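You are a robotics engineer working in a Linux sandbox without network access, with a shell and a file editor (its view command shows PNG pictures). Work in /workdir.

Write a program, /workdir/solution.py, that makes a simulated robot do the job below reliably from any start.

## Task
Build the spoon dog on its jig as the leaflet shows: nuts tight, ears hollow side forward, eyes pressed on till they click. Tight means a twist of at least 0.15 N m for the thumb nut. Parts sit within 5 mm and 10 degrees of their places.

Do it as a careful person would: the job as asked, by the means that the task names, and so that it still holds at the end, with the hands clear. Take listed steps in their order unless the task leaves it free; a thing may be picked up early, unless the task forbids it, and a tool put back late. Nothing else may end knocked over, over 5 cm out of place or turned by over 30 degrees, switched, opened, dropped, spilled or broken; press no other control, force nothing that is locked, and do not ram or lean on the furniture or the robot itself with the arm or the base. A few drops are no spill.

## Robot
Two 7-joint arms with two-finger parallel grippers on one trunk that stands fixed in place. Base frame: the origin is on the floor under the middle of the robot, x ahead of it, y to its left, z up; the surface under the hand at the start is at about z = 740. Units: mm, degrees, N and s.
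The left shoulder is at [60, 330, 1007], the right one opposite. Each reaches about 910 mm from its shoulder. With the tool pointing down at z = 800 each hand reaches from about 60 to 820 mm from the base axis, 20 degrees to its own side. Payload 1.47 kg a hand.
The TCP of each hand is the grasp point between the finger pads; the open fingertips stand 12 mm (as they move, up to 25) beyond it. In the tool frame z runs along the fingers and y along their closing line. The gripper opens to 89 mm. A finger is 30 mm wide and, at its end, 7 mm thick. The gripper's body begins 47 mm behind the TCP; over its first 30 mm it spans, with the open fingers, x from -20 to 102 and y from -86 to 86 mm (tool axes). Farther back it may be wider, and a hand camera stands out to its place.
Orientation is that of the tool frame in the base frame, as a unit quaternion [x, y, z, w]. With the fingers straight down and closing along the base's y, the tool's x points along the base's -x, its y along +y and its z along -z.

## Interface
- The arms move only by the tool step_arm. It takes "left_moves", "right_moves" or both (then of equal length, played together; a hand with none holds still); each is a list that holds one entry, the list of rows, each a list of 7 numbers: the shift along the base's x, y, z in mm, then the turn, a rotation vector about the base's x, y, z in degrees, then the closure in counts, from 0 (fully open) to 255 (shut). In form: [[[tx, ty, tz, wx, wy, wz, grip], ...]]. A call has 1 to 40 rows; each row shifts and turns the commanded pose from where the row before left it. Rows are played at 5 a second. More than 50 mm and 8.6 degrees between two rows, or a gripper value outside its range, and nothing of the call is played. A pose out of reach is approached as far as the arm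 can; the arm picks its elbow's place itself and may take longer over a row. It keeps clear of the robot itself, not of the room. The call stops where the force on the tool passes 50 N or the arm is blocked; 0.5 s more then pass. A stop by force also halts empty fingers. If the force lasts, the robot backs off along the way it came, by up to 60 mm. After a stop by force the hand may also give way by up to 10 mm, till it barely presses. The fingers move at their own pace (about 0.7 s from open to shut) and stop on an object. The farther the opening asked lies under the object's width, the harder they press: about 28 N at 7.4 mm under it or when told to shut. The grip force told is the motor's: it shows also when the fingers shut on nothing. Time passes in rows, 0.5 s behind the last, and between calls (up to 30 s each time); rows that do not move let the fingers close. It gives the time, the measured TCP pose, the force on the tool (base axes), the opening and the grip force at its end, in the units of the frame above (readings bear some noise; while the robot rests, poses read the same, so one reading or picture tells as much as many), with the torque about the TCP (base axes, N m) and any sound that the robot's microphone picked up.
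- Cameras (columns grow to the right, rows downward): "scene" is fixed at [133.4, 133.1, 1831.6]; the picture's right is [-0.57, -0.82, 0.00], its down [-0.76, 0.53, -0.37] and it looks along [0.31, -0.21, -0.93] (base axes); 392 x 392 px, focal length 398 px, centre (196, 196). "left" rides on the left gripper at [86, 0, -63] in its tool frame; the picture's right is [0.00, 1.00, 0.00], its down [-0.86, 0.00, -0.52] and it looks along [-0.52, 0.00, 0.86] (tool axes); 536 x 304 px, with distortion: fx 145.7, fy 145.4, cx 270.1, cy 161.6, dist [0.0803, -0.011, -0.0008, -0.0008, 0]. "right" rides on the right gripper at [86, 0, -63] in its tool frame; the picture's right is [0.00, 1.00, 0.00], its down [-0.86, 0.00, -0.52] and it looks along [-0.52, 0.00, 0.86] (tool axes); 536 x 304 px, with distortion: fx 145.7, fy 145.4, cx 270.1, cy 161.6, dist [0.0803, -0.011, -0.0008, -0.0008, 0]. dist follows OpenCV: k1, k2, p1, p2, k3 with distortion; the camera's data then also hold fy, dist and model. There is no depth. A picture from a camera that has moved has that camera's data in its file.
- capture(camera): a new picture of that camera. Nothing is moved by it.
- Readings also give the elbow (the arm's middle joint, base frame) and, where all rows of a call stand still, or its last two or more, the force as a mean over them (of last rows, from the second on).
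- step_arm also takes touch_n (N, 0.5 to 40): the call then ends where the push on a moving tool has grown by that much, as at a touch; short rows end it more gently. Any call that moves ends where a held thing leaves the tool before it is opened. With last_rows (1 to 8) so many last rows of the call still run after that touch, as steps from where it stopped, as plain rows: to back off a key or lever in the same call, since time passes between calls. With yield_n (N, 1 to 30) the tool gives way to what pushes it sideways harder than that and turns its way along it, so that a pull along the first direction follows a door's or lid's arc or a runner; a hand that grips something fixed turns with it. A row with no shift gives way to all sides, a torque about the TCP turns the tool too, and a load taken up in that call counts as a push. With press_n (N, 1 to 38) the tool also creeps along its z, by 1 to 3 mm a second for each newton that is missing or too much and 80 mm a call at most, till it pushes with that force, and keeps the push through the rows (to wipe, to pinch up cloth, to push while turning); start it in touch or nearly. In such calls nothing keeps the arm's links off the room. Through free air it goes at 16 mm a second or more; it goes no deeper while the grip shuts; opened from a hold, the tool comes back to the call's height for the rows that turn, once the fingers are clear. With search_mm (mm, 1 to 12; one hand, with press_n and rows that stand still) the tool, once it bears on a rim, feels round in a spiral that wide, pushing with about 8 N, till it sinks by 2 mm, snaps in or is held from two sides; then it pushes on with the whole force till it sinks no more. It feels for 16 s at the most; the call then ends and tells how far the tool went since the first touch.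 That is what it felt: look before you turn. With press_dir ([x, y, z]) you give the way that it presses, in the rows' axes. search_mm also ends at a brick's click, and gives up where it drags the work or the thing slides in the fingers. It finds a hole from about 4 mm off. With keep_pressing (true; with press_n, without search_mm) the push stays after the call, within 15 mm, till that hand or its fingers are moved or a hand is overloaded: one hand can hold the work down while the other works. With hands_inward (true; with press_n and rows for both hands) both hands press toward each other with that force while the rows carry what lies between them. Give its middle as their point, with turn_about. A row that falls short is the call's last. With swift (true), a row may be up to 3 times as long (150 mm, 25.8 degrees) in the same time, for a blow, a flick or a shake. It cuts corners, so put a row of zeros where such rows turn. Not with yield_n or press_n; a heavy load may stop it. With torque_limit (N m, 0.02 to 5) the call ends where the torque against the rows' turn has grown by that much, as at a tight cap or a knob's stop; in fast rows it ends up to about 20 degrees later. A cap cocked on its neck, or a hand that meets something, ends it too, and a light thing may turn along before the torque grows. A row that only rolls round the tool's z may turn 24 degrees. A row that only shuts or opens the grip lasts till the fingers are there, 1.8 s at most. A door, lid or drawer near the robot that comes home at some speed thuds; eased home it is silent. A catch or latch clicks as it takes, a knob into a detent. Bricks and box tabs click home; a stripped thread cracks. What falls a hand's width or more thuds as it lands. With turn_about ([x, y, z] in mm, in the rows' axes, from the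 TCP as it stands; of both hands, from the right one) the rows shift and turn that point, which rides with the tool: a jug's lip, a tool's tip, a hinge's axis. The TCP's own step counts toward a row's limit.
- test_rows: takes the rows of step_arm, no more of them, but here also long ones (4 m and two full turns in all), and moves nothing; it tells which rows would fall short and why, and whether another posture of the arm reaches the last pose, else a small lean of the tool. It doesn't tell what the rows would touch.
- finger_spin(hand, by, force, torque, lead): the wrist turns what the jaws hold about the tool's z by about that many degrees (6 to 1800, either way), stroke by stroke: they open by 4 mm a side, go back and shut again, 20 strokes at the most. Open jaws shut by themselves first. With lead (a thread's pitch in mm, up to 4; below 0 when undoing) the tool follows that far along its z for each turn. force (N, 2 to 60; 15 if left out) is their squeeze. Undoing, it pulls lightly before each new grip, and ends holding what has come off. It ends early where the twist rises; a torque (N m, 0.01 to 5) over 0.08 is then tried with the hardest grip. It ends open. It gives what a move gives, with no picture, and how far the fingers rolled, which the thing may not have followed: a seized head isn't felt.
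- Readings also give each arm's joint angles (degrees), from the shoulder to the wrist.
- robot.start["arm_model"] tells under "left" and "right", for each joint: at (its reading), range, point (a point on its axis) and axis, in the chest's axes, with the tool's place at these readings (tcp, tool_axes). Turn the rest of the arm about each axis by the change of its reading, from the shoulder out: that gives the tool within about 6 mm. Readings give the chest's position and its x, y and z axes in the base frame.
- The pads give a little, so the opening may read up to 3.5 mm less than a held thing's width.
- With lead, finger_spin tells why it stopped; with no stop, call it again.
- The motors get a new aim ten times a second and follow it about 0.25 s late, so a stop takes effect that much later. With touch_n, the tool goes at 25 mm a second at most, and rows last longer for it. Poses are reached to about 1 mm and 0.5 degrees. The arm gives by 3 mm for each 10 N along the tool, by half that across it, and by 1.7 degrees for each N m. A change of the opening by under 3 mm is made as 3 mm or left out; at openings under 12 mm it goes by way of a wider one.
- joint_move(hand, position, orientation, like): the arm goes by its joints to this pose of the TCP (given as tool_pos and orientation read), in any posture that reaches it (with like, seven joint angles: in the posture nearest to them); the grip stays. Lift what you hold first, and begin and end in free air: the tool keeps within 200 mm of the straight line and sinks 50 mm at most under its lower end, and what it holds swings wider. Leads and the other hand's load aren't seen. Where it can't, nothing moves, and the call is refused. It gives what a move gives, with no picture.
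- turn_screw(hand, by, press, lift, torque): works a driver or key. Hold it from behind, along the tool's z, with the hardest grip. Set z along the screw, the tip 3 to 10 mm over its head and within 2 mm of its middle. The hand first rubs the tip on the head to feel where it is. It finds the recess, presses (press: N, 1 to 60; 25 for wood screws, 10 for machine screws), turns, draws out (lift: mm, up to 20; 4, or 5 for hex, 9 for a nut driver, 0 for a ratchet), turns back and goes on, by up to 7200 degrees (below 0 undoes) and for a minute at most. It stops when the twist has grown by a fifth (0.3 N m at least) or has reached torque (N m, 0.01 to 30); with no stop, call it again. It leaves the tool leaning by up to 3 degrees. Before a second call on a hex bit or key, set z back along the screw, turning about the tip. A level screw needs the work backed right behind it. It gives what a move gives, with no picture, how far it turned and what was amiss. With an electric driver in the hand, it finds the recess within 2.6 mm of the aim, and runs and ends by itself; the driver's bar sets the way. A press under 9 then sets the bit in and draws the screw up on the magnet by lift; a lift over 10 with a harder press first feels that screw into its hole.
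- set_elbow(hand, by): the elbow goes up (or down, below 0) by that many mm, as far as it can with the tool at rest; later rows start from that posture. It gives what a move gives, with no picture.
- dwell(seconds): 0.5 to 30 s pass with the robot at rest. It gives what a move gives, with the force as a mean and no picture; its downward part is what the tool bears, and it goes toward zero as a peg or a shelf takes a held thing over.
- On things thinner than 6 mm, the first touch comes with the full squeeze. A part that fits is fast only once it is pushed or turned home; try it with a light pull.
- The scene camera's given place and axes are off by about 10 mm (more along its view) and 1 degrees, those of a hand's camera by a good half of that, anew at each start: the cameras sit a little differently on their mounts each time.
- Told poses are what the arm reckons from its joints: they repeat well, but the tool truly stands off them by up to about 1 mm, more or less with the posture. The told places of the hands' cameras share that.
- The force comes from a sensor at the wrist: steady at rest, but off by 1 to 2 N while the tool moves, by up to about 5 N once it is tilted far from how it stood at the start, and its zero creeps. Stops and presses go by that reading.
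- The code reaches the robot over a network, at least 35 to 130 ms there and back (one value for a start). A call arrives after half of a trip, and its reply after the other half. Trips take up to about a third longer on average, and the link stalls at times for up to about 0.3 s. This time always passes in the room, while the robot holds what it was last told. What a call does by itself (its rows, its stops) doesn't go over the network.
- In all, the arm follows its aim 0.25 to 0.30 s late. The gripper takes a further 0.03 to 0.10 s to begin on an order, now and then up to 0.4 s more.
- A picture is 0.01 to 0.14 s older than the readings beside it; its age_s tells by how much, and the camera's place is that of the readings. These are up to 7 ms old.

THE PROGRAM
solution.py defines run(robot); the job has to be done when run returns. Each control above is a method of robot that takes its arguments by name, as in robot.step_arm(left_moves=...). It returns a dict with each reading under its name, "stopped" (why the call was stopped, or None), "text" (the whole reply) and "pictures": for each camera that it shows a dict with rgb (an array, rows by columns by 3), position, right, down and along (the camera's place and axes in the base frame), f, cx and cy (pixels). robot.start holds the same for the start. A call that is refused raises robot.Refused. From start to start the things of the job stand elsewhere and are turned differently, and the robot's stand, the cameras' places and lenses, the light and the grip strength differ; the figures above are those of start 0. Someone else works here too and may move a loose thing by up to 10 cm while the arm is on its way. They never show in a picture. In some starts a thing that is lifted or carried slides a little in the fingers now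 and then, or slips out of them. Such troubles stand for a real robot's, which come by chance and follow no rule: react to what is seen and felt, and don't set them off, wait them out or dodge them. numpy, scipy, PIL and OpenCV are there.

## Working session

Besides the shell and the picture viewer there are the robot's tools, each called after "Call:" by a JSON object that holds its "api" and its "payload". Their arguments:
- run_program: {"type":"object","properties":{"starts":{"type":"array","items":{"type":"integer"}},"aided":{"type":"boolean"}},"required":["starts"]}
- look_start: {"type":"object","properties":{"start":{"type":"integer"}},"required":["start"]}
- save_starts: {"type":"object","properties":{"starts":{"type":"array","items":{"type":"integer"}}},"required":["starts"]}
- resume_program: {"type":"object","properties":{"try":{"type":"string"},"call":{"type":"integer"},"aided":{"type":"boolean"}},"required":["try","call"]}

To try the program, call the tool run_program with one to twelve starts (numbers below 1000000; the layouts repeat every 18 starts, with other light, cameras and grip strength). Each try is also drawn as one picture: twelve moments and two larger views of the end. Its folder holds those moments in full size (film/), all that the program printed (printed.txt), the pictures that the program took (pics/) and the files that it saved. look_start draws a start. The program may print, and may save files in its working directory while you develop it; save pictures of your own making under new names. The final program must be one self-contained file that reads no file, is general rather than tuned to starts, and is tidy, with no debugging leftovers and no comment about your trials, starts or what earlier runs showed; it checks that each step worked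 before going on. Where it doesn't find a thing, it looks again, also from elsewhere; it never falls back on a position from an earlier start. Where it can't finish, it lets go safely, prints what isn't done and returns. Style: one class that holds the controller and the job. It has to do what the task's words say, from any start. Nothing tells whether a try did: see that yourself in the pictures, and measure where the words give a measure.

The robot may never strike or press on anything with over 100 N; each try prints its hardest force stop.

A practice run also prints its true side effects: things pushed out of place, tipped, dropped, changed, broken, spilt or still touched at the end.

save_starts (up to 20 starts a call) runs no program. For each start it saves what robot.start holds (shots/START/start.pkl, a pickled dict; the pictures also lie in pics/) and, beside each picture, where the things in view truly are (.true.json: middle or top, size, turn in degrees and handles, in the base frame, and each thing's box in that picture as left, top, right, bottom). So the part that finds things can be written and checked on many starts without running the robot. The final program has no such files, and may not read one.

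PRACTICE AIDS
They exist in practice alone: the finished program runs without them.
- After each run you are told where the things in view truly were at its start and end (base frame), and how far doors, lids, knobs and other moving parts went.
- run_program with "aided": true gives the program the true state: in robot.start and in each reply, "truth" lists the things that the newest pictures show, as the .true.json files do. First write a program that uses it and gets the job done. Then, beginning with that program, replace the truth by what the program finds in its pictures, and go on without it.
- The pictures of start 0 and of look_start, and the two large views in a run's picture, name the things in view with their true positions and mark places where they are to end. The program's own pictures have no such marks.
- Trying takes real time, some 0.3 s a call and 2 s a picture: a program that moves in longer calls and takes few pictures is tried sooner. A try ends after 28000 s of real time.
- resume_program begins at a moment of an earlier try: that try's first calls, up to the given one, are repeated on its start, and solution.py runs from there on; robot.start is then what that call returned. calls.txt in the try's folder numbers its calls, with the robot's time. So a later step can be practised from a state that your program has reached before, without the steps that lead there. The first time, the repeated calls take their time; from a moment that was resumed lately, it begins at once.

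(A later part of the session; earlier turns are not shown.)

View /workdir/tmp/a.png

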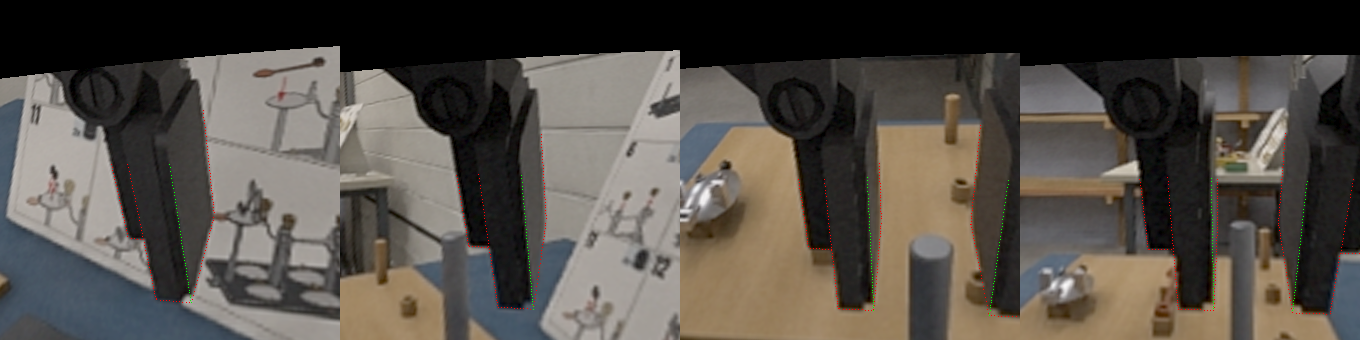

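```bash
cd /workdir && ls -la . src tmp runs | head -100 && cat src/*.py
```

```text
.:
total 84
drwxr-xr-x  9 agent agent  4096 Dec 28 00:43 .
drwxr-xr-x 22 root  root   4096 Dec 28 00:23 ..
drwxr-xr-x  2 agent agent  4096 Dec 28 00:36 __pycache__
-rw-r--r--  1 agent agent   119 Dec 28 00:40 build.py
-rw-r--r--  1 agent agent  4210 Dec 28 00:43 dev.py
-rw-r--r--  1 agent agent 18893 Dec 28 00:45 dog.py
-rw-r--r--  1 agent agent  2274 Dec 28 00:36 kin.py
-rw-r--r--  1 agent agent  3054 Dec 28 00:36 lib.py
drwxr-xr-x  2 agent agent  4096 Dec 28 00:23 pics
drwxr-xr-x 11 agent agent  4096 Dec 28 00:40 runs
drwxr-xr-x 20 agent agent  4096 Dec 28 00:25 shots
-rw-r--r--  1 agent agent   942 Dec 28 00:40 solution.py
drwxr-xr-x  2 agent agent  4096 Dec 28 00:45 src
drwxr-xr-x  3 agent agent  4096 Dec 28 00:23 start0
drwxr-xr-x  2 agent agent  4096 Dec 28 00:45 tmp

runs:
total 44
drwxr-xr-x 11 agent agent 4096 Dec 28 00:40 .
drwxr-xr-x  9 agent agent 4096 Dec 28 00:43 ..
drwxr-xr-x  3 agent agent 4096 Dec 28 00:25 002_start1
drwxr-xr-x  4 agent agent 4096 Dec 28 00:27 003_start0
drwxr-xr-x  4 agent agent 4096 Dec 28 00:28 004_start0
drwxr-xr-x  4 agent agent 4096 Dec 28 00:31 005_start11
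drwxr-xr-x  4 agent agent 4096 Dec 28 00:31 005_start17
drwxr-xr-x  4 agent agent 4096 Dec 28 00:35 006_start0
drwxr-xr-x  4 agent agent 4096 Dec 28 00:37 007_start11
drwxr-xr-x  4 agent agent 4096 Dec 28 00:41 008_start12
drwxr-xr-x  4 agent agent 4096 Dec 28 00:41 008_start13

src:
total 36
drwxr-xr-x 2 agent agent  4096 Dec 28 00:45 .
drwxr-xr-x 9 agent agent  4096 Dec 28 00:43 ..
-rw-r--r-- 1 agent agent  1899 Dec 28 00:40 a_head.py
-rw-r--r-- 1 agent agent  4644 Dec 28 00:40 b_mesh.py
-rw-r--r-- 1 agent agent   642 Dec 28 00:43 c_models.py
-rw-r--r-- 1 agent agent 11708 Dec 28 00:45 d_fit.py

tmp:
total 18372
drwxr-xr-x 2 agent agent    4096 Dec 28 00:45 .
drwxr-xr-x 9 agent agent    4096 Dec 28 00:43 ..
-rw-r--r-- 1 agent agent  521746 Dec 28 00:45 a.png
-rw-r--r-- 1 agent agent 1170345 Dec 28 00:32 b.png
-rw-r--r-- 1 agent agent    2398 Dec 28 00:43 ba.py
-rw-r--r-- 1 agent agent     653 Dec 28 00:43 ba0.pkl
-rw-r--r-- 1 agent agent   10494 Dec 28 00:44 ba1.pkl
-rw-r--r-- 1 agent agent    1955 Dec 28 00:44 ba2.py
-rw-r--r-- 1 agent agent    2027 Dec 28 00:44 ba3.py
-rw-r--r-- 1 agent agent    2277 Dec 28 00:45 ba4.py
-rw-r--r-- 1 agent agent  788175 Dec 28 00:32 c.png
-rw-r--r-- 1 agent agent 5911172 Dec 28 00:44 cal13.pkl
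-rw-r--r-- 1 agent agent 5910436 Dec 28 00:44 cal13r.pkl
-rw-r--r-- 1 agent agent    1430 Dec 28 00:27 geo.py
-rw-r--r-- 1 agent agent     971 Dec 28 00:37 h.py
-rw-r--r-- 1 agent agent 2243750 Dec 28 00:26 m0.png
-rw-r--r-- 1 agent agent 2187968 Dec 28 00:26 m1.png
-rw-r--r-- 1 agent agent     684 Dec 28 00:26 mont.py
-rw-r--r-- 1 agent agent     717 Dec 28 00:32 sheet.py
-rw-r--r-- 1 agent agent     615 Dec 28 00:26 tab.py
-rw-r--r-- 1 agent agent     882 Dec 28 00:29 top.py
"""Builds the spoon dog on its jig with both arms.

Parts are found and measured by fitting the edges of their models to the hand cameras' pictures.
Lengths are in mm and poses are 4 x 4 matrices. The dog's axes, which all part models share, have
x toward the tail, y to the dog's right and z up.
"""
import itertools
from types import SimpleNamespace as Record

import cv2
import numpy as np
from scipy.spatial import ConvexHull, cKDTree
from scipy.spatial.transform import Rotation

HANDS = ("left", "right")
X, Y, Z = np.eye(3)


# ---------------------------------------------------------------- poses

def pose(rotation=np.eye(3), place=(0, 0, 0)):
    result = np.eye(4)
    result[:3, :3], result[:3, 3] = rotation, place
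    return result


def shift(*place):
    return pose(place=np.ravel(place))


def turn(axis, degrees):
    return pose(Rotation.from_rotvec(np.radians(degrees) * unit(axis)).as_matrix())


def twist(step):
    """The pose of a shift and a rotation vector (radians)."""
    return pose(Rotation.from_rotvec(step[3:]).as_matrix(), step[:3])


def untwist(T):
    return np.concatenate([T[:3, 3], Rotation.from_matrix(T[:3, :3]).as_rotvec()])


def inv(T):
    return np.linalg.inv(T)


def apply(T, points):
    """Points under one pose, or under each of a stack of poses."""
    if T.ndim == 2:
        return points @ T[:3, :3].T + T[:3, 3]
    return points @ T[:, :3, :3].transpose(0, 2, 1) + T[:, None, :3, 3]


def norm(vectors):
    return np.linalg.norm(vectors, axis=-1)


def unit(vectors):
    vectors = np.asarray(vectors, float)
    return vectors / (norm(vectors)[..., None] + 1e-12)


def angle(a, b):
    return np.degrees(np.arccos(np.clip((unit(a) * unit(b)).sum(-1), -1, 1)))


def turned(T):
    """How far a pose turns, in degrees."""
    return np.degrees(norm(untwist(T)[3:]))


def heading(T):
    return np.degrees(np.arctan2(T[1, 0], T[0, 0]))


# ---------------------------------------------------------------- meshes

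def loft(rings, closed=False):
    """A skin over rings of points that run anticlockwise about the way from ring to ring."""
    rings = np.asarray(rings, float)
    if closed:
        rings = np.concatenate([rings, rings[:1]])
    else:
        ends = np.repeat(rings[[0, -1]].mean(1, keepdims=True), rings.shape[1], 1)
        rings = np.concatenate([ends[:1], rings, ends[1:]])
    after = np.roll(rings, -1, 1)
    a, b, c, d = rings[:-1], after[:-1], after[1:], rings[1:]
    normal = unit(np.cross(c - a, d - b))
    first = 0 if closed else 1
    edges = [np.stack([a, b], 2)[first:], np.stack([a, d], 2)]
    sides = [np.stack([np.roll(normal, 1, 0), normal], 2)[first:], np.stack([np.roll(normal, 1, 1), normal], 2)]
    edges, sides = (np.concatenate([part.reshape(-1, 2, 3) for part in both]) for both in (edges, sides))
    real = (norm(sides).min(1) > 0.5) & (angle(sides[:, 0], sides[:, 1]) > 0.2)
    faces = np.concatenate([np.stack([a, b, c], 2), np.stack([a, c, d], 2)]).reshape(-1, 3, 3)
    faces = faces[norm(np.cross(faces[:, 1] - faces[:, 0], faces[:, 2] - faces[:, 0])) > 1e-6]
    return Record(faces=faces, edges=edges[real], sides=sides[real], painted=np.zeros(real.sum(), bool))


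def circle(count):
    around = (np.arange(count) + 0.5) * 2 * np.pi / count
    return np.column_stack([np.cos(around), np.sin(around), 0 * around])


def lathe(profile, x=0.0, y=0.0, closed=False):
    """A turned shape from (diameter, height) pairs."""
    count = 24 if max(width for width, _ in profile) > 10 else 12
    ring = circle(count) / np.sqrt(np.cos(np.pi / count))
    return loft([ring * width / 2 + [x, y, z] for width, z in profile], closed)


def block(profile, x=0.0, y=0.0, closed=False):
    """A square-cornered shape from (length, width, height) triples."""
    ring = circle(4) * np.sqrt(2)
    return loft([ring * [length / 2, width / 2, 0] + [x, y, z] for length, width, z in profile], closed)


def box(x, y, z):
    return block([(x[1] - x[0], y[1] - y[0], height) for height in sorted(z)], np.mean(x), np.mean(y))


def tube(outer, inner, z, x=0.0, y=0.0):
    return lathe([(inner, z[0]), (outer, z[0]), (outer, z[1]), (inner, z[1])], x, y, closed=True)


def socket(outer, inner, z, x=0.0, y=0.0):
    return block([(*inner, z[0]), (*outer, z[0]), (*outer, z[1]), (*inner, z[1])], x, y, closed=True)


def strip(stations, thickness):
    """A flat handle through (x, y, z, width) stations, its width along y."""
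    stations = np.asarray(stations, float)
    along = unit(np.gradient(stations[:, :3] * [1, 0, 1], axis=0))
    corners = circle(4) * np.sqrt(2) / 2
    return loft([point[:3] + corners[:, :1] * Y * point[3] + corners[:, 1:2] * np.cross(way, Y) * thickness
                 for point, way in zip(stations, along)])


def bowl(length, width, depth, egg, wall=1.4):
    """A spoon's bowl, dome up, with the middle of its rim at the origin and its tip toward -x."""
    ring = circle(32)
    ring[:, 1] *= 1 + egg * ring[:, 0]
    ring *= [length / 2, width / 2, 0]
    sizes = np.array([1.0, 0.9, 0.75, 0.55, 0.3])
    heights = (depth - wall) * (1 - sizes ** 2)
    inside = [ring * size + Z * height for size, height in zip(sizes[::-2], heights[::-2])]
    return loft(inside + [ring * size + Z * (height + wall) for size, height in zip(sizes, heights)])


def paint(points):
    """A thin light line on a level face."""
    edges = np.stack([points, np.roll(points, -1, 0)], 1)
    return Record(faces=np.zeros((0, 3, 3)), edges=edges, sides=np.tile(Z, (len(edges), 2, 1)),
                  painted=np.ones(len(edges), bool))


def moved(T, mesh):
    faces = apply(T, mesh.faces)
    return Record(faces=faces if np.linalg.det(T) > 0 else faces[:, ::-1], edges=apply(T, mesh.edges),
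                  sides=mesh.sides @ T[:3, :3].T, painted=mesh.painted)


def join(*meshes):
    return Record(**{key: np.concatenate([getattr(mesh, key) for mesh in meshes])
                     for key in ("faces", "edges", "sides", "painted")})


def scatter(mesh, spacing):
    """Points all over a mesh, about that far apart."""
    faces = mesh.faces
    area = norm(np.cross(faces[:, 1] - faces[:, 0], faces[:, 2] - faces[:, 0])) / 2
    chance = np.random.default_rng(0)
    count = int(5 * area.sum() / spacing ** 2) + 1
    picked = faces[chance.choice(len(faces), count, p=area / area.sum())]
    inner = (chance.dirichlet([0.6] * 3, count)[..., None] * picked).sum(1)
    points = np.concatenate([faces.reshape(-1, 3), inner])
    return points[np.unique(np.round(points / spacing), axis=0, return_index=True)[1]]


# ---------------------------------------------------------------- the hand

def finger_tip(gap):
    """How far the fingertips stand beyond the TCP."""
    return np.sqrt(56.3 ** 2 - ((gap - 17) / 2) ** 2) - 31.4


def finger_screen(gap, margin=1.0):
    tip, inner = finger_tip(gap), gap / 2
    finger = join(box((-15 - margin, 15 + margin), (inner, inner + 6 + margin), (tip - 42, tip + margin)),
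                  box((-9 - margin, 9 + margin), (inner + 1, inner + 12 + margin), (tip - 42, tip - 9)),
                  box((-16, 16), (inner - 2, inner + 24), (tip - 56, tip - 37)))
    return join(finger, moved(turn(Z, 180), finger))


# ---------------------------------------------------------------- pictures

MOUNT = pose(np.column_stack([Y, [-0.8563, 0, -0.5165], [-0.5165, 0, 0.8563]]), [86.0, 0.0, -63.3])
TOOL_DOUBT = np.array([0.5] * 3 + [np.radians(0.1)] * 3)
PROFILE_STEP = 0.5


def make_picture(shot, hand, gap, mounts):
    """A hand camera's picture. `mounts` holds each camera's true pose on its tool, `slack` the tool's
    true pose in the told one."""
    axes = Rotation.from_matrix(np.column_stack([shot["right"], shot["down"], shot["along"]])).as_matrix()
    rgb = np.ascontiguousarray(shot["rgb"])
    soft = cv2.GaussianBlur(rgb.astype(np.float32), (0, 0), 0.7)
    grain = float(np.median(norm(soft[::3, 2::3][:, :170] - soft[::3, :-2:3][:, :170]))) / 2
    return Record(hand=hand, rgb=rgb, grain=grain, gap=gap, mounts=mounts, slack=np.eye(4),
                  told=pose(axes, shot["position"]) @ inv(MOUNT), focal=np.array([shot["f"], shot["fy"]]),
                  centre=np.array([shot["cx"], shot["cy"]]) - 0.5, dist=np.array(shot["dist"], float))


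def camera(picture):
    return picture.told @ picture.slack @ picture.mounts[picture.hand]


def pixels(picture, points):
    """Where points in the camera's axes show in its picture; far outside it where they can't."""
    depth = np.maximum(points[..., 2], 1e-3)
    x, y = points[..., 0] / depth, points[..., 1] / depth
    out = x * x + y * y
    unseen = (out > 4.5) | (depth < 15)
    out = np.minimum(out, 4.5)
    k1, k2, p1, p2 = picture.dist[:4].tolist()
    radial = 1 + out * (k1 + k2 * out)
    spots = np.stack([x * radial + 2 * p1 * x * y + p2 * (out + 2 * x * x),
                      y * radial + 2 * p2 * x * y + p1 * (out + 2 * y * y)], -1)
    spots *= picture.focal
    spots += picture.centre
    spots[unseen] = -1000
    return spots


def project(picture, points):
    return pixels(picture, apply(inv(camera(picture)), points))


def in_frame(picture, spots, border=0):
    height, width = picture.rgb.shape[:2]
    x, y = spots[..., 0], spots[..., 1]
    return (x >= border) & (y >= border) & (x <= width - 1 - border) & (y <= height - 1 - border)


def rays(picture, spots):
    """The directions, in the base frame, in which the camera looks through these pixels."""
    (fx, fy), (cx, cy) = picture.focal, picture.centre
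    matrix = np.array([[fx, 0, cx], [0, fy, cy], [0, 0, 1]])
    flat = cv2.undistortPoints(np.asarray(spots, float).reshape(-1, 1, 2), matrix, picture.dist)[:, 0]
    return unit(np.column_stack([flat, np.ones(len(flat))])) @ camera(picture)[:3, :3].T


def sample(image, spots, how=cv2.INTER_LINEAR):
    spots = np.asarray(spots, np.float32)
    return cv2.remap(image, spots[..., 0], spots[..., 1], how, borderMode=cv2.BORDER_REPLICATE)


def hidden(points, faces):
    """Which points lie behind any of the triangles, all given in a camera's axes."""
    behind = np.zeros(len(points), bool)
    normal = np.cross(faces[:, 1] - faces[:, 0], faces[:, 2] - faces[:, 0])
    level = (normal * faces[:, 0]).sum(1)
    front = (level < 0) & (faces[..., 2].min(1) > 5)
    if not len(points) or not front.any():
        return behind
    faces, normal, level = faces[front], normal[front], level[front]
    corners, flat = faces[..., :2] / faces[..., 2:], points[:, :2] / points[:, 2:]
    low, high = corners.min(1), corners.max(1)
    for group in np.array_split(np.arange(len(points)), len(points) // 150 + 1):
        spots = flat[group]
        near = np.flatnonzero(((low <= spots.max(0)) & (high >= spots.min(0))).all(1))
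        i, j = np.nonzero((spots[:, :1] >= low[near, 0]) & (spots[:, :1] <= high[near, 0])
                          & (spots[:, 1:] >= low[near, 1]) & (spots[:, 1:] <= high[near, 1]))
        i, j = group[i], near[j]
        a = corners[j] - flat[i, None]
        b = np.roll(a, -1, 1)
        covered = (a[..., 0] * b[..., 1] - a[..., 1] * b[..., 0] <= 0).all(1)
        behind[i[covered & ((normal[j] * points[i]).sum(1) < level[j])]] = True
    return behind


def outline(picture, mesh, T, spacing=2.0):
    """Points along the edges of a mesh that face a camera, in the camera's axes."""
    seen = inv(camera(picture)) @ T
    facing = (mesh.sides * (inv(seen)[:3, 3] - mesh.edges[:, :1])).sum(2) > 0
    rim = facing[:, 0] != facing[:, 1]
    crease = facing.all(1) & (((mesh.sides[:, 0] * mesh.sides[:, 1]).sum(1) < 0.75) | mesh.painted)
    chosen = np.flatnonzero(rim | crease)
    ends = apply(seen, mesh.edges[chosen])
    length = norm(np.diff(unit(ends), axis=1))[:, 0] * picture.focal[0] / spacing
    stops = np.arange(0.5, length.sum())
    edge = np.searchsorted(np.cumsum(length), stops)
    share = ((np.cumsum(length)[edge] - stops) / length[edge])[:, None]
    points = ends[edge, 0] * share + ends[edge, 1] * (1 - share)
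    keep = in_frame(picture, pixels(picture, points), 2)
    edge = edge[keep]
    return Record(points=points[keep], along=unit(ends[edge, 1] - ends[edge, 0]), share=share[keep],
                  outward=unit(mesh.sides[chosen[edge]].sum(1)) @ seen[:3, :3].T, edge=chosen[edge],
                  rim=rim[chosen[edge]], painted=mesh.painted[chosen[edge]])


def some(record, keep):
    return Record(**{key: value[keep] for key, value in vars(record).items()})


def edge_marks(picture, marks, reach):
    """Adds to points on a model's edges the picture's edges within reach (pixels) across them."""
    spots = pixels(picture, marks.points)
    slope = np.stack([pixels(picture, marks.points + 0.01 * axis) - spots for axis in (X, Y, Z)], 1) / 0.01
    along = unit((marks.along[..., None] * slope).sum(1))
    across = along[:, ::-1] * [1, -1]
    marks.gain = (slope * across[:, None]).sum(2)
    steps = np.arange(-reach - 2, reach + 2.01, PROFILE_STEP)
    line = spots[:, None] + across[:, None] * steps[:, None]
    image = picture.rgb.astype(np.float32)
    left, middle, right = (cv2.GaussianBlur(sample(image, line + along[:, None] * side, cv2.INTER_CUBIC), (5, 1), 1.0)
                           for side in (-1, 0, 1))
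    colour = (left + middle + right) / 3
    rise = norm(colour[:, 4:-2] - colour[:, 2:-4])
    slant = norm(right - left)[:, 3:-3] / 2
    light = colour.sum(2)
    ridge = (light[:, 3:-3] - np.maximum(light[:, 6:], light[:, :-6])).clip(0) / 3
    line_height = (2 * light[:, 3:-3] - light[:, 6:] - light[:, :-6]).clip(0)
    height = np.where(marks.painted[:, None], line_height, rise)
    strength = np.where(marks.painted[:, None], ridge, (rise - slant).clip(0))[:, 1:-1] ** 2
    before, top, after = height[:, :-2], height[:, 1:-1], height[:, 2:]
    peak = (top > before) & (top >= after)
    marks.offset = steps[4:-4] + PROFILE_STEP * peak * (before - after) / (2 * (before + after - 2 * top) - 1e-6)
    marks.strength = peak * strength / (strength + (2.5 * picture.grain + 2) ** 2)
    return marks


def observe(picture, body, faces, reach, spacing=2.0):
    """The marks of a body's edges that the triangles (in the camera's axes) don't hide."""
    marks = outline(picture, body.mesh, body.pose, spacing)
    marks = some(marks, ~hidden(marks.points + 0.2 * marks.outward, faces))
    return edge_marks(picture, marks, reach) if len(marks.points) else None


def screens(picture, bodies):
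    """The triangles of the bodies and of the camera's own fingers, in the camera's axes."""
    view = inv(camera(picture))
    faces = [apply(view @ body.pose, body.mesh.faces) for body in bodies]
    return np.concatenate(faces + [apply(inv(picture.mounts[picture.hand]), finger_screen(picture.gap).faces)])


def leverage(marks, frame):
    """How far marks move across their edges for a small shift and turn of this frame."""
    gain = marks.gain @ frame[:3, :3]
    return np.hstack([gain, np.cross(apply(inv(frame), marks.points), gain)])


def agreement(marks, moves=0.0, width=0.8):
    """For each mark, how well a picture edge lies where the mark is moved to (0 to 1)."""
    miss = (marks.offset - np.reshape(moves, (-1, 1))) / width
    return marks.strength * np.exp(-0.5 * miss * miss)


def best_guess(found, jacobian, doubt):
    """Searches the changes that `doubt` allows for the one that puts most marks on picture edges."""
    chance = np.random.default_rng(0)
    scaled = (jacobian * doubt / PROFILE_STEP).astype(np.float32)
    peaks = np.pad(found.strength, ((0, 0), (1, 1))).astype(np.float32)
    rows = np.arange(len(peaks)) * peaks.shape[1]
    typical = np.sqrt((scaled ** 2).sum(1).mean())
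    guesses = np.zeros((1, len(doubt)))
    for spread, count in ((1.0, 700), (0.4, 400), (0.2, 300), (0.1, 200)):
        blur = max(1.3, 0.3 * spread * typical)
        table = np.minimum(cv2.GaussianBlur(peaks, (2 * int(2 * blur) + 1, 1), blur) * blur * 2.5, 1)
        table[:, [0, -1]] = table.mean()
        fresh = guesses[chance.integers(len(guesses), size=count)] + spread * chance.normal(size=(count, len(doubt)))
        guesses = np.vstack([guesses, fresh])
        at = (guesses.astype(np.float32) @ scaled.T + peaks.shape[1] / 2).clip(0, peaks.shape[1] - 1).astype(int)
        merit = table.ravel()[at + rows].mean(1) - 0.002 * (guesses ** 2).sum(1)
        guesses = guesses[np.argsort(-merit)[:8]]
    return guesses[0] * doubt


def settle(found, jacobian, doubt, drift, step, widths):
    """The change that brings marks onto their nearest picture edges, weighed against `doubt`."""
    for width in widths:
        match = agreement(found, jacobian @ step, width)
        total = match.sum(1) + 1e-9
        weight = 2.0 * found.weight * total / (total + 0.25) / width
        aim = (match * found.offset).sum(1) / total
        firmness = (jacobian.T * weight) @ jacobian + np.diag(doubt ** -2.0)
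        step = np.linalg.solve(firmness, jacobian.T @ (weight * aim) - drift / doubt ** 2)
    return step


def pooled(groups):
    return Record(offset=np.concatenate([marks.offset for marks in groups]),
                  strength=np.concatenate([marks.strength for marks in groups]),
                  weight=np.concatenate([np.where(marks.rim | marks.painted, 1.0, 0.5) for marks in groups]))


def fit(pictures, body, doubt, others=(), axes=None, rounds=3, search=True):
    """Moves a body onto its edges in the pictures. `doubt` is how far off it may be, as shifts and turns
    (degrees) in `axes`, a pose that stands at the body's middle unless it is given. Returns the share of
    its edges that the pictures bear out."""
    axes = shift(apply(body.pose, body.middle)) if axes is None else axes
    doubt = np.concatenate([doubt[:3], np.radians(doubt[3:])])
    drift, score = np.zeros(6), 0.0
    for turn_number in range(rounds):
        wide = search and turn_number == 0
        swing = 2 * (doubt[:3].max() + doubt[3:].max() * body.radius) if wide else 0
        nearest = min(norm(camera(picture)[:3, 3] - axes[:3, 3]) for picture in pictures)
        reach = int(np.clip(swing * 170 / nearest, 3, 16))
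        groups = [(picture, observe(picture, body, screens(picture, [body, *others]), reach)) for picture in pictures]
        groups = [(picture, marks) for picture, marks in groups if marks is not None]
        if not groups:
            return 0.0
        found = pooled([marks for _, marks in groups])
        jacobian = np.vstack([leverage(marks, inv(camera(picture)) @ axes) for picture, marks in groups])
        step = best_guess(found, jacobian, doubt) if wide else np.zeros(6)
        step = settle(found, jacobian, doubt, drift, step, (1.2, 1.0, 0.8, 0.7, 0.6, 0.6))
        body.pose = axes @ twist(step) @ inv(axes) @ body.pose
        axes, drift = axes @ shift(step[:3]), drift + step
        score = (agreement(found, jacobian @ step).max(1) * found.weight).sum() / (found.weight.sum() + 5)
    return float(score)
```

```bash
cd /workdir && cat kin.py dev.py lib.py build.py && cat tmp/ba4.py
```

```text
import numpy as np
from scipy.spatial.transform import Rotation
def skew(a):
    return np.array([[0, -a[2], a[1]], [a[2], 0, -a[0]], [-a[1], a[0], 0.0]])
def pose(R=np.eye(3), p=(0, 0, 0)):
    T = np.eye(4); T[:3, :3] = R; T[:3, 3] = p
    return T
def make_arm(model, chest):
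    axis = np.array(model["axis"], float); axis /= np.linalg.norm(axis, axis=1)[:, None]
    K = np.array([skew(a) for a in axis])
    R = Rotation.from_matrix(np.array(model["tool_axes"], float).T).as_matrix()
    return dict(axis=axis, K=K, KK=K @ K, point=np.array(model["point"]) + chest, at=np.array(model["at"], float),
                range=np.array(model["range"], float), tool=pose(R, np.array(model["tcp"]) + chest))
def forward(arm, q):
    n = len(q); a = np.radians(q - arm["at"])
    turns = np.eye(3) + np.sin(a)[..., None, None] * arm["K"] + (1 - np.cos(a))[..., None, None] * arm["KK"]
    R = np.tile(np.eye(3), (n, 1, 1)); p = np.zeros((n, 3)); pts = np.empty((n, 7, 3)); axes = np.empty((n, 7, 3))
    for j in range(7):
        pts[:, j] = R @ arm["point"][j] + p; axes[:, j] = R @ arm["axis"][j]
        R = R @ turns[:, j]; p = pts[:, j] - R @ arm["point"][j]
    T = np.tile(np.eye(4), (n, 1, 1)); T[:, :3, :3] = R @ arm["tool"][:3, :3]; T[:, :3, 3] = R @ arm["tool"][:3, 3] + p
    return T, pts, axes
def inverse(arm, T, q, steps=40):
    q = np.array(q, float); lo, hi = arm["range"].T; mid = (lo + hi) / 2; half = (hi - lo) / 2
    for i in range(steps):
        F, pts, axes = forward(arm, q)
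        e = np.concatenate([(T[:, :3, 3] - F[:, :3, 3]) / 300, Rotation.from_matrix(T[:, :3, :3] @ F[:, :3, :3].transpose(0, 2, 1)).as_rotvec()], 1)
        J = np.concatenate([np.cross(axes, F[:, None, :3, 3] - pts) / 300, axes], 2).transpose(0, 2, 1)
        pull = -0.3 * ((q - mid) / half) ** 7 - 0.08 * np.radians(q) * [0, 0, 1, 0, .5, 0, 0]
        pull *= i < steps - 5
        d = pull + (J.transpose(0, 2, 1) @ np.linalg.solve(J @ J.transpose(0, 2, 1) + 2e-3 * np.eye(6), (e - (J @ pull[..., None])[..., 0])[..., None]))[..., 0]
        q += np.degrees(d / np.maximum(1, np.abs(d).max(1) / 0.5)[:, None])
        q[:, 6] = (q[:, 6] + 180) % 360 - 180
        q = np.clip(q, lo + 1, hi - 1)
    return q, np.linalg.norm(e, axis=1) * 300, np.minimum(q - lo, hi - q)
import sys,pickle,json,time
sys.path.insert(0,'/workdir')
from dog import *
np.set_printoptions(precision=2,suppress=True,linewidth=170)
def B(mesh,T=np.eye(4),name=''):
    v=mesh.faces.reshape(-1,3) if len(mesh.faces) else mesh.edges[:,0]; mid=(v.min(0)+v.max(0))/2
    return Record(mesh=mesh,pose=T.copy(),middle=mid,radius=norm(v-mid).max()*.6,name=name)
def load(run,hand=None,mounts=None):
    mounts=mounts or {h:MOUNT.copy() for h in HANDS}
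    out=[]
    for p in pickle.load(open(f'/workdir/runs/{run}/pics.pkl','rb')):
        if p['cam']=='scene' or hand and p['cam']!=hand: continue
        q=make_picture(p,p['cam'],p[p['cam']+'_gap'],mounts); q.tag=p['tag']; q.raw=p; out.append(q)
    return out
def gam(im,g=.65): return np.clip(255*(im/255.)**g,0,255).astype(np.uint8)
def save(name,im): cv2.imwrite(name,np.ascontiguousarray(im[:,:,::-1]))
def grid(ims,n):
    ims=list(ims)
    while len(ims)%n: ims.append(ims[0]*0)
    return np.vstack([np.hstack(ims[i:i+n]) for i in range(0,len(ims),n)])
def show(pic,bodies,at=None,half=None,px=340,label='',others=(),dots=True,spacing=None):
    "overlay; if at/half given: an undistorted, upright crop round that point"
    C=camera(pic)
    if at is None:
        s=px/536; im=cv2.resize(gam(pic.rgb),None,fx=s,fy=s,interpolation=cv2.INTER_CUBIC); f=lambda P:(pixels(pic,P)+.5)*s-.5
    else:
        c=apply(inv(C),np.asarray(at,float)); d=unit(c); r=-unit(X-d*d[0]); dn=np.cross(d,r); k=norm(c)
        g=(np.mgrid[0:px,0:px]-(px-1)/2)*2*half/px
        uv=pixels(pic,c+g[1][...,None]*r+g[0][...,None]*dn); im=gam(sample(pic.rgb,uv,cv2.INTER_CUBIC)); im[~in_frame(pic,uv)]=0
        f=lambda P:np.stack([P@r,P@dn],1)*k/(P@d)[:,None]*px/2/half+(px-1)/2
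    if dots:
      F=screens(pic,[*bodies,*others])
      for b in bodies:
        m=outline(pic,b.mesh,b.pose,spacing or 2.0); m=some(m,~hidden(m.points+.2*m.outward,F))
        for (u,v),rim in zip(f(m.points),m.rim):
            if 0<=u<im.shape[1]-1 and 0<=v<im.shape[0]-1: im[int(round(v)),int(round(u))]=(255,0,0) if rim else (0,255,0)
    im=np.ascontiguousarray(im); cv2.putText(im,str(label),(3,14),0,.45,(255,255,0)); return im
def pfit(pics,make,x,sig,rounds=4,widths=(1.5,1,.8,.6,.6),reach=4,others=lambda p:(),use=None,x0=None):
    """generic: make(x)-> list of bodies (also may set picture fields). x,sig: dicts"""
    keys=[k for k in x if sig.get(k,0)>0]; x=dict(x); x0=dict(x0 or x); doubt=np.array([sig[k] for k in keys])
    for r in range(rounds):
        bodies=make(x); G=[]
        for i,p in enumerate(pics):
            bs=[(j,b) for j,b in enumerate(bodies) if use is None or use(i,j)]
            F=screens(p,[b for _,b in bs]+list(others(p)))
            for j,b in bs:
                m=observe(p,b,F,reach,1.5)
                if m is not None: G.append((p,j,m))
        def spots(bodies):
            out=[]
            for p,j,m in G:
                e=bodies[j].mesh.edges[m.edge]; P=e[:,0]*m.share+e[:,1]*(1-m.share)
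                out.append(project(p,apply(bodies[j].pose,P)))
            return np.vstack(out)
        s0=spots(bodies)
        al=unit(np.vstack([pixels(p,m.points+.01*m.along)-pixels(p,m.points) for p,j,m in G])); ac=al[:,::-1]*[1,-1]
        J=[]
        for k in keys:
            h=sig[k]*1e-3; J.append((((spots(make({**x,k:x[k]+h}))-s0)*ac).sum(1)/h))
        J=np.array(J).T; J[np.abs(J*doubt).max(1)>1e3]=0; found=pooled([m for _,_,m in G])
        step=settle(found,J,doubt,np.array([x[k]-x0[k] for k in keys]),np.zeros(len(keys)),widths)
        for k,d in zip(keys,step): x[k]+=d
        a=agreement(found,J@step); best=a.argmax(1); res=found.offset[np.arange(len(a)),best]-J@step; ok=a.max(1)>.4
    make(x); print('score %.3f rms %.3f n %d'%(a.max(1).mean(),res[ok].std(),len(a)))
    return x
def T6(x,k): return twist(np.array([x[k+str(i)] for i in range(6)])*[1,1,1,np.pi/180,np.pi/180,np.pi/180])
def add6(x,sig,k,s,v=[0]*6):
    for i in range(6): x[k+str(i)]=float(v[i]); sig[k+str(i)]=s[i]
def get6(x,k): return np.array([x[k+str(i)] for i in range(6)])
def deg6(T): return untwist(T)*[1,1,1,57.3,57.3,57.3]
def pr(x,skip=()): print({k:round(float(v),2) for k,v in x.items() if not any(k.startswith(s) for s in skip)})
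import numpy as np, pickle, os, time
from scipy.spatial.transform import Rotation as Rot
DOWN=np.diag([-1.,1,-1])
def rz(a): return Rot.from_euler('z',a,degrees=True).as_matrix()
def ry(a): return Rot.from_euler('y',a,degrees=True).as_matrix()
def rx(a): return Rot.from_euler('x',a,degrees=True).as_matrix()
def ori(yaw=0,pitch=0,roll=0):
    "pitch>0: fingers lean forward (to +x at yaw 0)"
    return rz(yaw)@ry(-pitch)@DOWN@rz(roll)
class X:
    def __init__(s,robot):
        s.r=robot; s.last=robot.start; s.grip={'left':0,'right':0}; s.pics=[]
    def pose(s,h):
        return np.array(s.last[h+'_tool_pos'],float),Rot.from_quat(s.last[h+'_orientation']).as_matrix()
    def call(s,name,**k):
        r=getattr(s.r,name)(**k)
        if 'left_tool_pos' in r or 'right_tool_pos' in r: s.last={**s.last,**r}
        return r
    def rows(s,h,p=None,R=None,grip=None,v=40,w=8):
        p0,R0=s.pose(h)
        p=p0 if p is None else np.array(p,float); R=R0 if R is None else R
        if grip is not None: s.grip[h]=grip
        rv=np.degrees(Rot.from_matrix(R@R0.T).as_rotvec())
        n=int(max(1,np.ceil(np.linalg.norm(p-p0)/v),np.ceil(np.linalg.norm(rv)/w)))
        return [[*map(float,(p-p0)/n),*map(float,rv/n),s.grip[h]]]*n
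    def go(s,h,p=None,R=None,grip=None,v=40,w=8,hold=0,**k):
        rows=s.rows(h,p,R,grip,v,w)
        rows=rows+[[0,0,0,0,0,0,s.grip[h]]]*hold
        while rows:
            r=s.call('step_arm',**{h+'_moves':[rows[:40]]},**k); rows=rows[40:]
            if r['stopped']: print('STOP',h,r['stopped']); break
        return r
    def snap(s,cam,tag=''):
        r=s.r.capture(camera=cam); p=dict(r['pictures'][cam]); p['tag']=tag; p['cam']=cam; p['truth']=r.get('truth')
        for h in('left','right'): p[h+'_pose']=s.pose(h); p[h+'_gap']=s.last[h+'_finger_gap']
        s.pics.append(p); return p
    def save(s,name='pics.pkl'): pickle.dump(s.pics,open(name,'wb'))
    def view(s,h,T,yaw,pitch,tx=75,tz=20,tag='',ty=0,via=None):
        R=ori(yaw,pitch); p=np.array(T,float)-R@[tx,ty,tz]
        if via is not None:
            p0,R0=s.pose(h); s.go(h,[p0[0],p0[1],max(via,p0[2])]); s.go(h,[p[0],p[1],max(via,p[2])],R)
        r=s.go(h,p,R,hold=1); e=np.linalg.norm(s.pose(h)[0]-p)
        if e>3: print('short',tag,yaw,pitch,round(e))
        return s.snap(h,tag)
    def jm(s,h,p,R,seed=None):
        import kin
        A=kin.make_arm(s.r.start['arm_model'][h],np.array(s.r.start['chest position']))
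        T=kin.pose(R,p)[None]; rng=np.random.default_rng(0)
        seeds=np.vstack([s.last[h+'_joint angles'],[0,20,0,100,0,80,0]+rng.normal(size=(30,7))*[40,20,30,20,60,30,90]])
        q,e,m=kin.inverse(A,np.repeat(T,len(seeds),0),seeds,60)
        c=e*10+np.abs(q[:,2])*.3+np.abs(q[:,4])*.1+np.maximum(0,20-m.min(1))*5
        q=q[c.argmin()]
        r=s.call('joint_move',hand=h,position=[float(v) for v in p],orientation=[float(v) for v in Rot.from_matrix(R).as_quat()],like=[float(v) for v in q])
        print('jm',h,q.round().tolist(),r[h+'_joint angles'],r['stopped'],r['clock'])
        return r
import glob
open('/workdir/dog.py','w').write(''.join(open(f).read() for f in sorted(glob.glob('/workdir/src/*.py'))))
import sys; sys.path.insert(0,'/workdir'); sys.path.insert(0,'/workdir/tmp')
from dev import *
import dog
def jig(g):
    c=circle(48); o=[paint(c*[g['a'],g['b'],0]+[x,sy*g['ey'],0]) for x in(g['e0'],g['e1']) for sy in(-1,1)]
    o.append(box((g['x0'],g['x1']),(-g['w'],g['w']),(-12,0)))
    o+=[lathe([(g['fd'],0),(g['fd'],g['fz'])],g['fx']),tube(g['pd'],g['pi'],(0,g['sz']),0),tube(g['pd'],g['pi'],(0,g['sz']),g['hx'])]
    return join(*o)
def fing(g,gap):
    tip=finger_tip(gap)+g['tz']+g['tk']*(gap/89)**2; i=gap/2*g['gs']+g['gi']; w=g['fw']; r=g['fr']
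    f=join(block([(2*w,g['ft'],tip-40),(2*w,g['ft'],tip-r),(2*w-2*r,g['ft'],tip)],0,i+g['ft']/2),
           box((-g['bw'],g['bw']),(i+1,i+g['bt']),(tip-42,tip-g['bz'])))
    return join(f,moved(turn(Z,180),f))
S=[(r,c,h) for r,c in [('008_start13',(468,-5)),('008_start12',(468,92))] for h in HANDS]
M=[[5.07,-1.64,19.15,.13,-.63,.23],[4.38,6.76,-2.17,.1,0,0],[-.95,-8.95,-2.67,0,0,.42],[-.66,-.71,-2.5,-.5,-.08,1.18]]
JJ=[[1.76,-12+19.7,0,0,0,0],[2.06,-9.7+19.7,0,0,0,0],[1.23,-8.3+19.7,0,0,0,0],[2.4,-9.5+19.7,1,0,0,0]]
g=dict(e0=-35.2,e1=74.7,ey=30.9,a=35,b=19.5,x0=-120.6,x1=146.7,w=64.2,fx=-96.3,fz=116,fd=11.6,sz=86.8,hx=99.5,pd=14.8,pi=9)
gf=dict(tz=0,tk=0,gs=1,gi=0,fw=15,fr=1.5,ft=6,bw=9,bt=12,bz=10)
screen0=dog.finger_screen
out={}
for n,(r,c,h) in enumerate(S):
    P=load(r,h); x={**g,**gf}; sig={k:1 for k in x}; sig.update(gs=.02,fz=3)
    add6(x,sig,'m',[10]*3+[1]*3,M[n]); add6(x,sig,'J',[5,5,2,.2,.2,1],JJ[n])
    for i in range(len(P)): add6(x,sig,f'_{i}_',[.3]*3+[.06]*3)
    def make(x):
        P[0].mounts[h]=MOUNT@T6(x,'m')
        for i,p in enumerate(P): p.slack=T6(x,f'_{i}_')
        return [B(jig(x),shift(*c,752)@T6(x,'J')@turn(Z,-90))]+[B(fing(x,p.gap),p.told@p.slack) for p in P]
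    def knuckle(gap):
        tip,i=finger_tip(gap),gap/2; f=box((-16,16),(i-2,i+24),(tip-56,tip-33)); return join(f,moved(turn(Z,180),f))
    dog.finger_screen=knuckle
    x=pfit(P,make,x,sig,3,use=lambda i,j:j==0 or j==i+1); pr(x,['_']); print('slack',np.array([get6(x,f'_{i}_') for i in range(len(P))]).std(0))
    out[r,h]=x
    if n==0:
        b=make(x); ims=[show(P[i],[b[i+1]],apply(b[i+1].pose,np.array([0,P[i].gap/2+5,0.])),35,spacing=1) for i in (2,3,4,5)]
        save('tmp/a.png',grid(ims,4))
```

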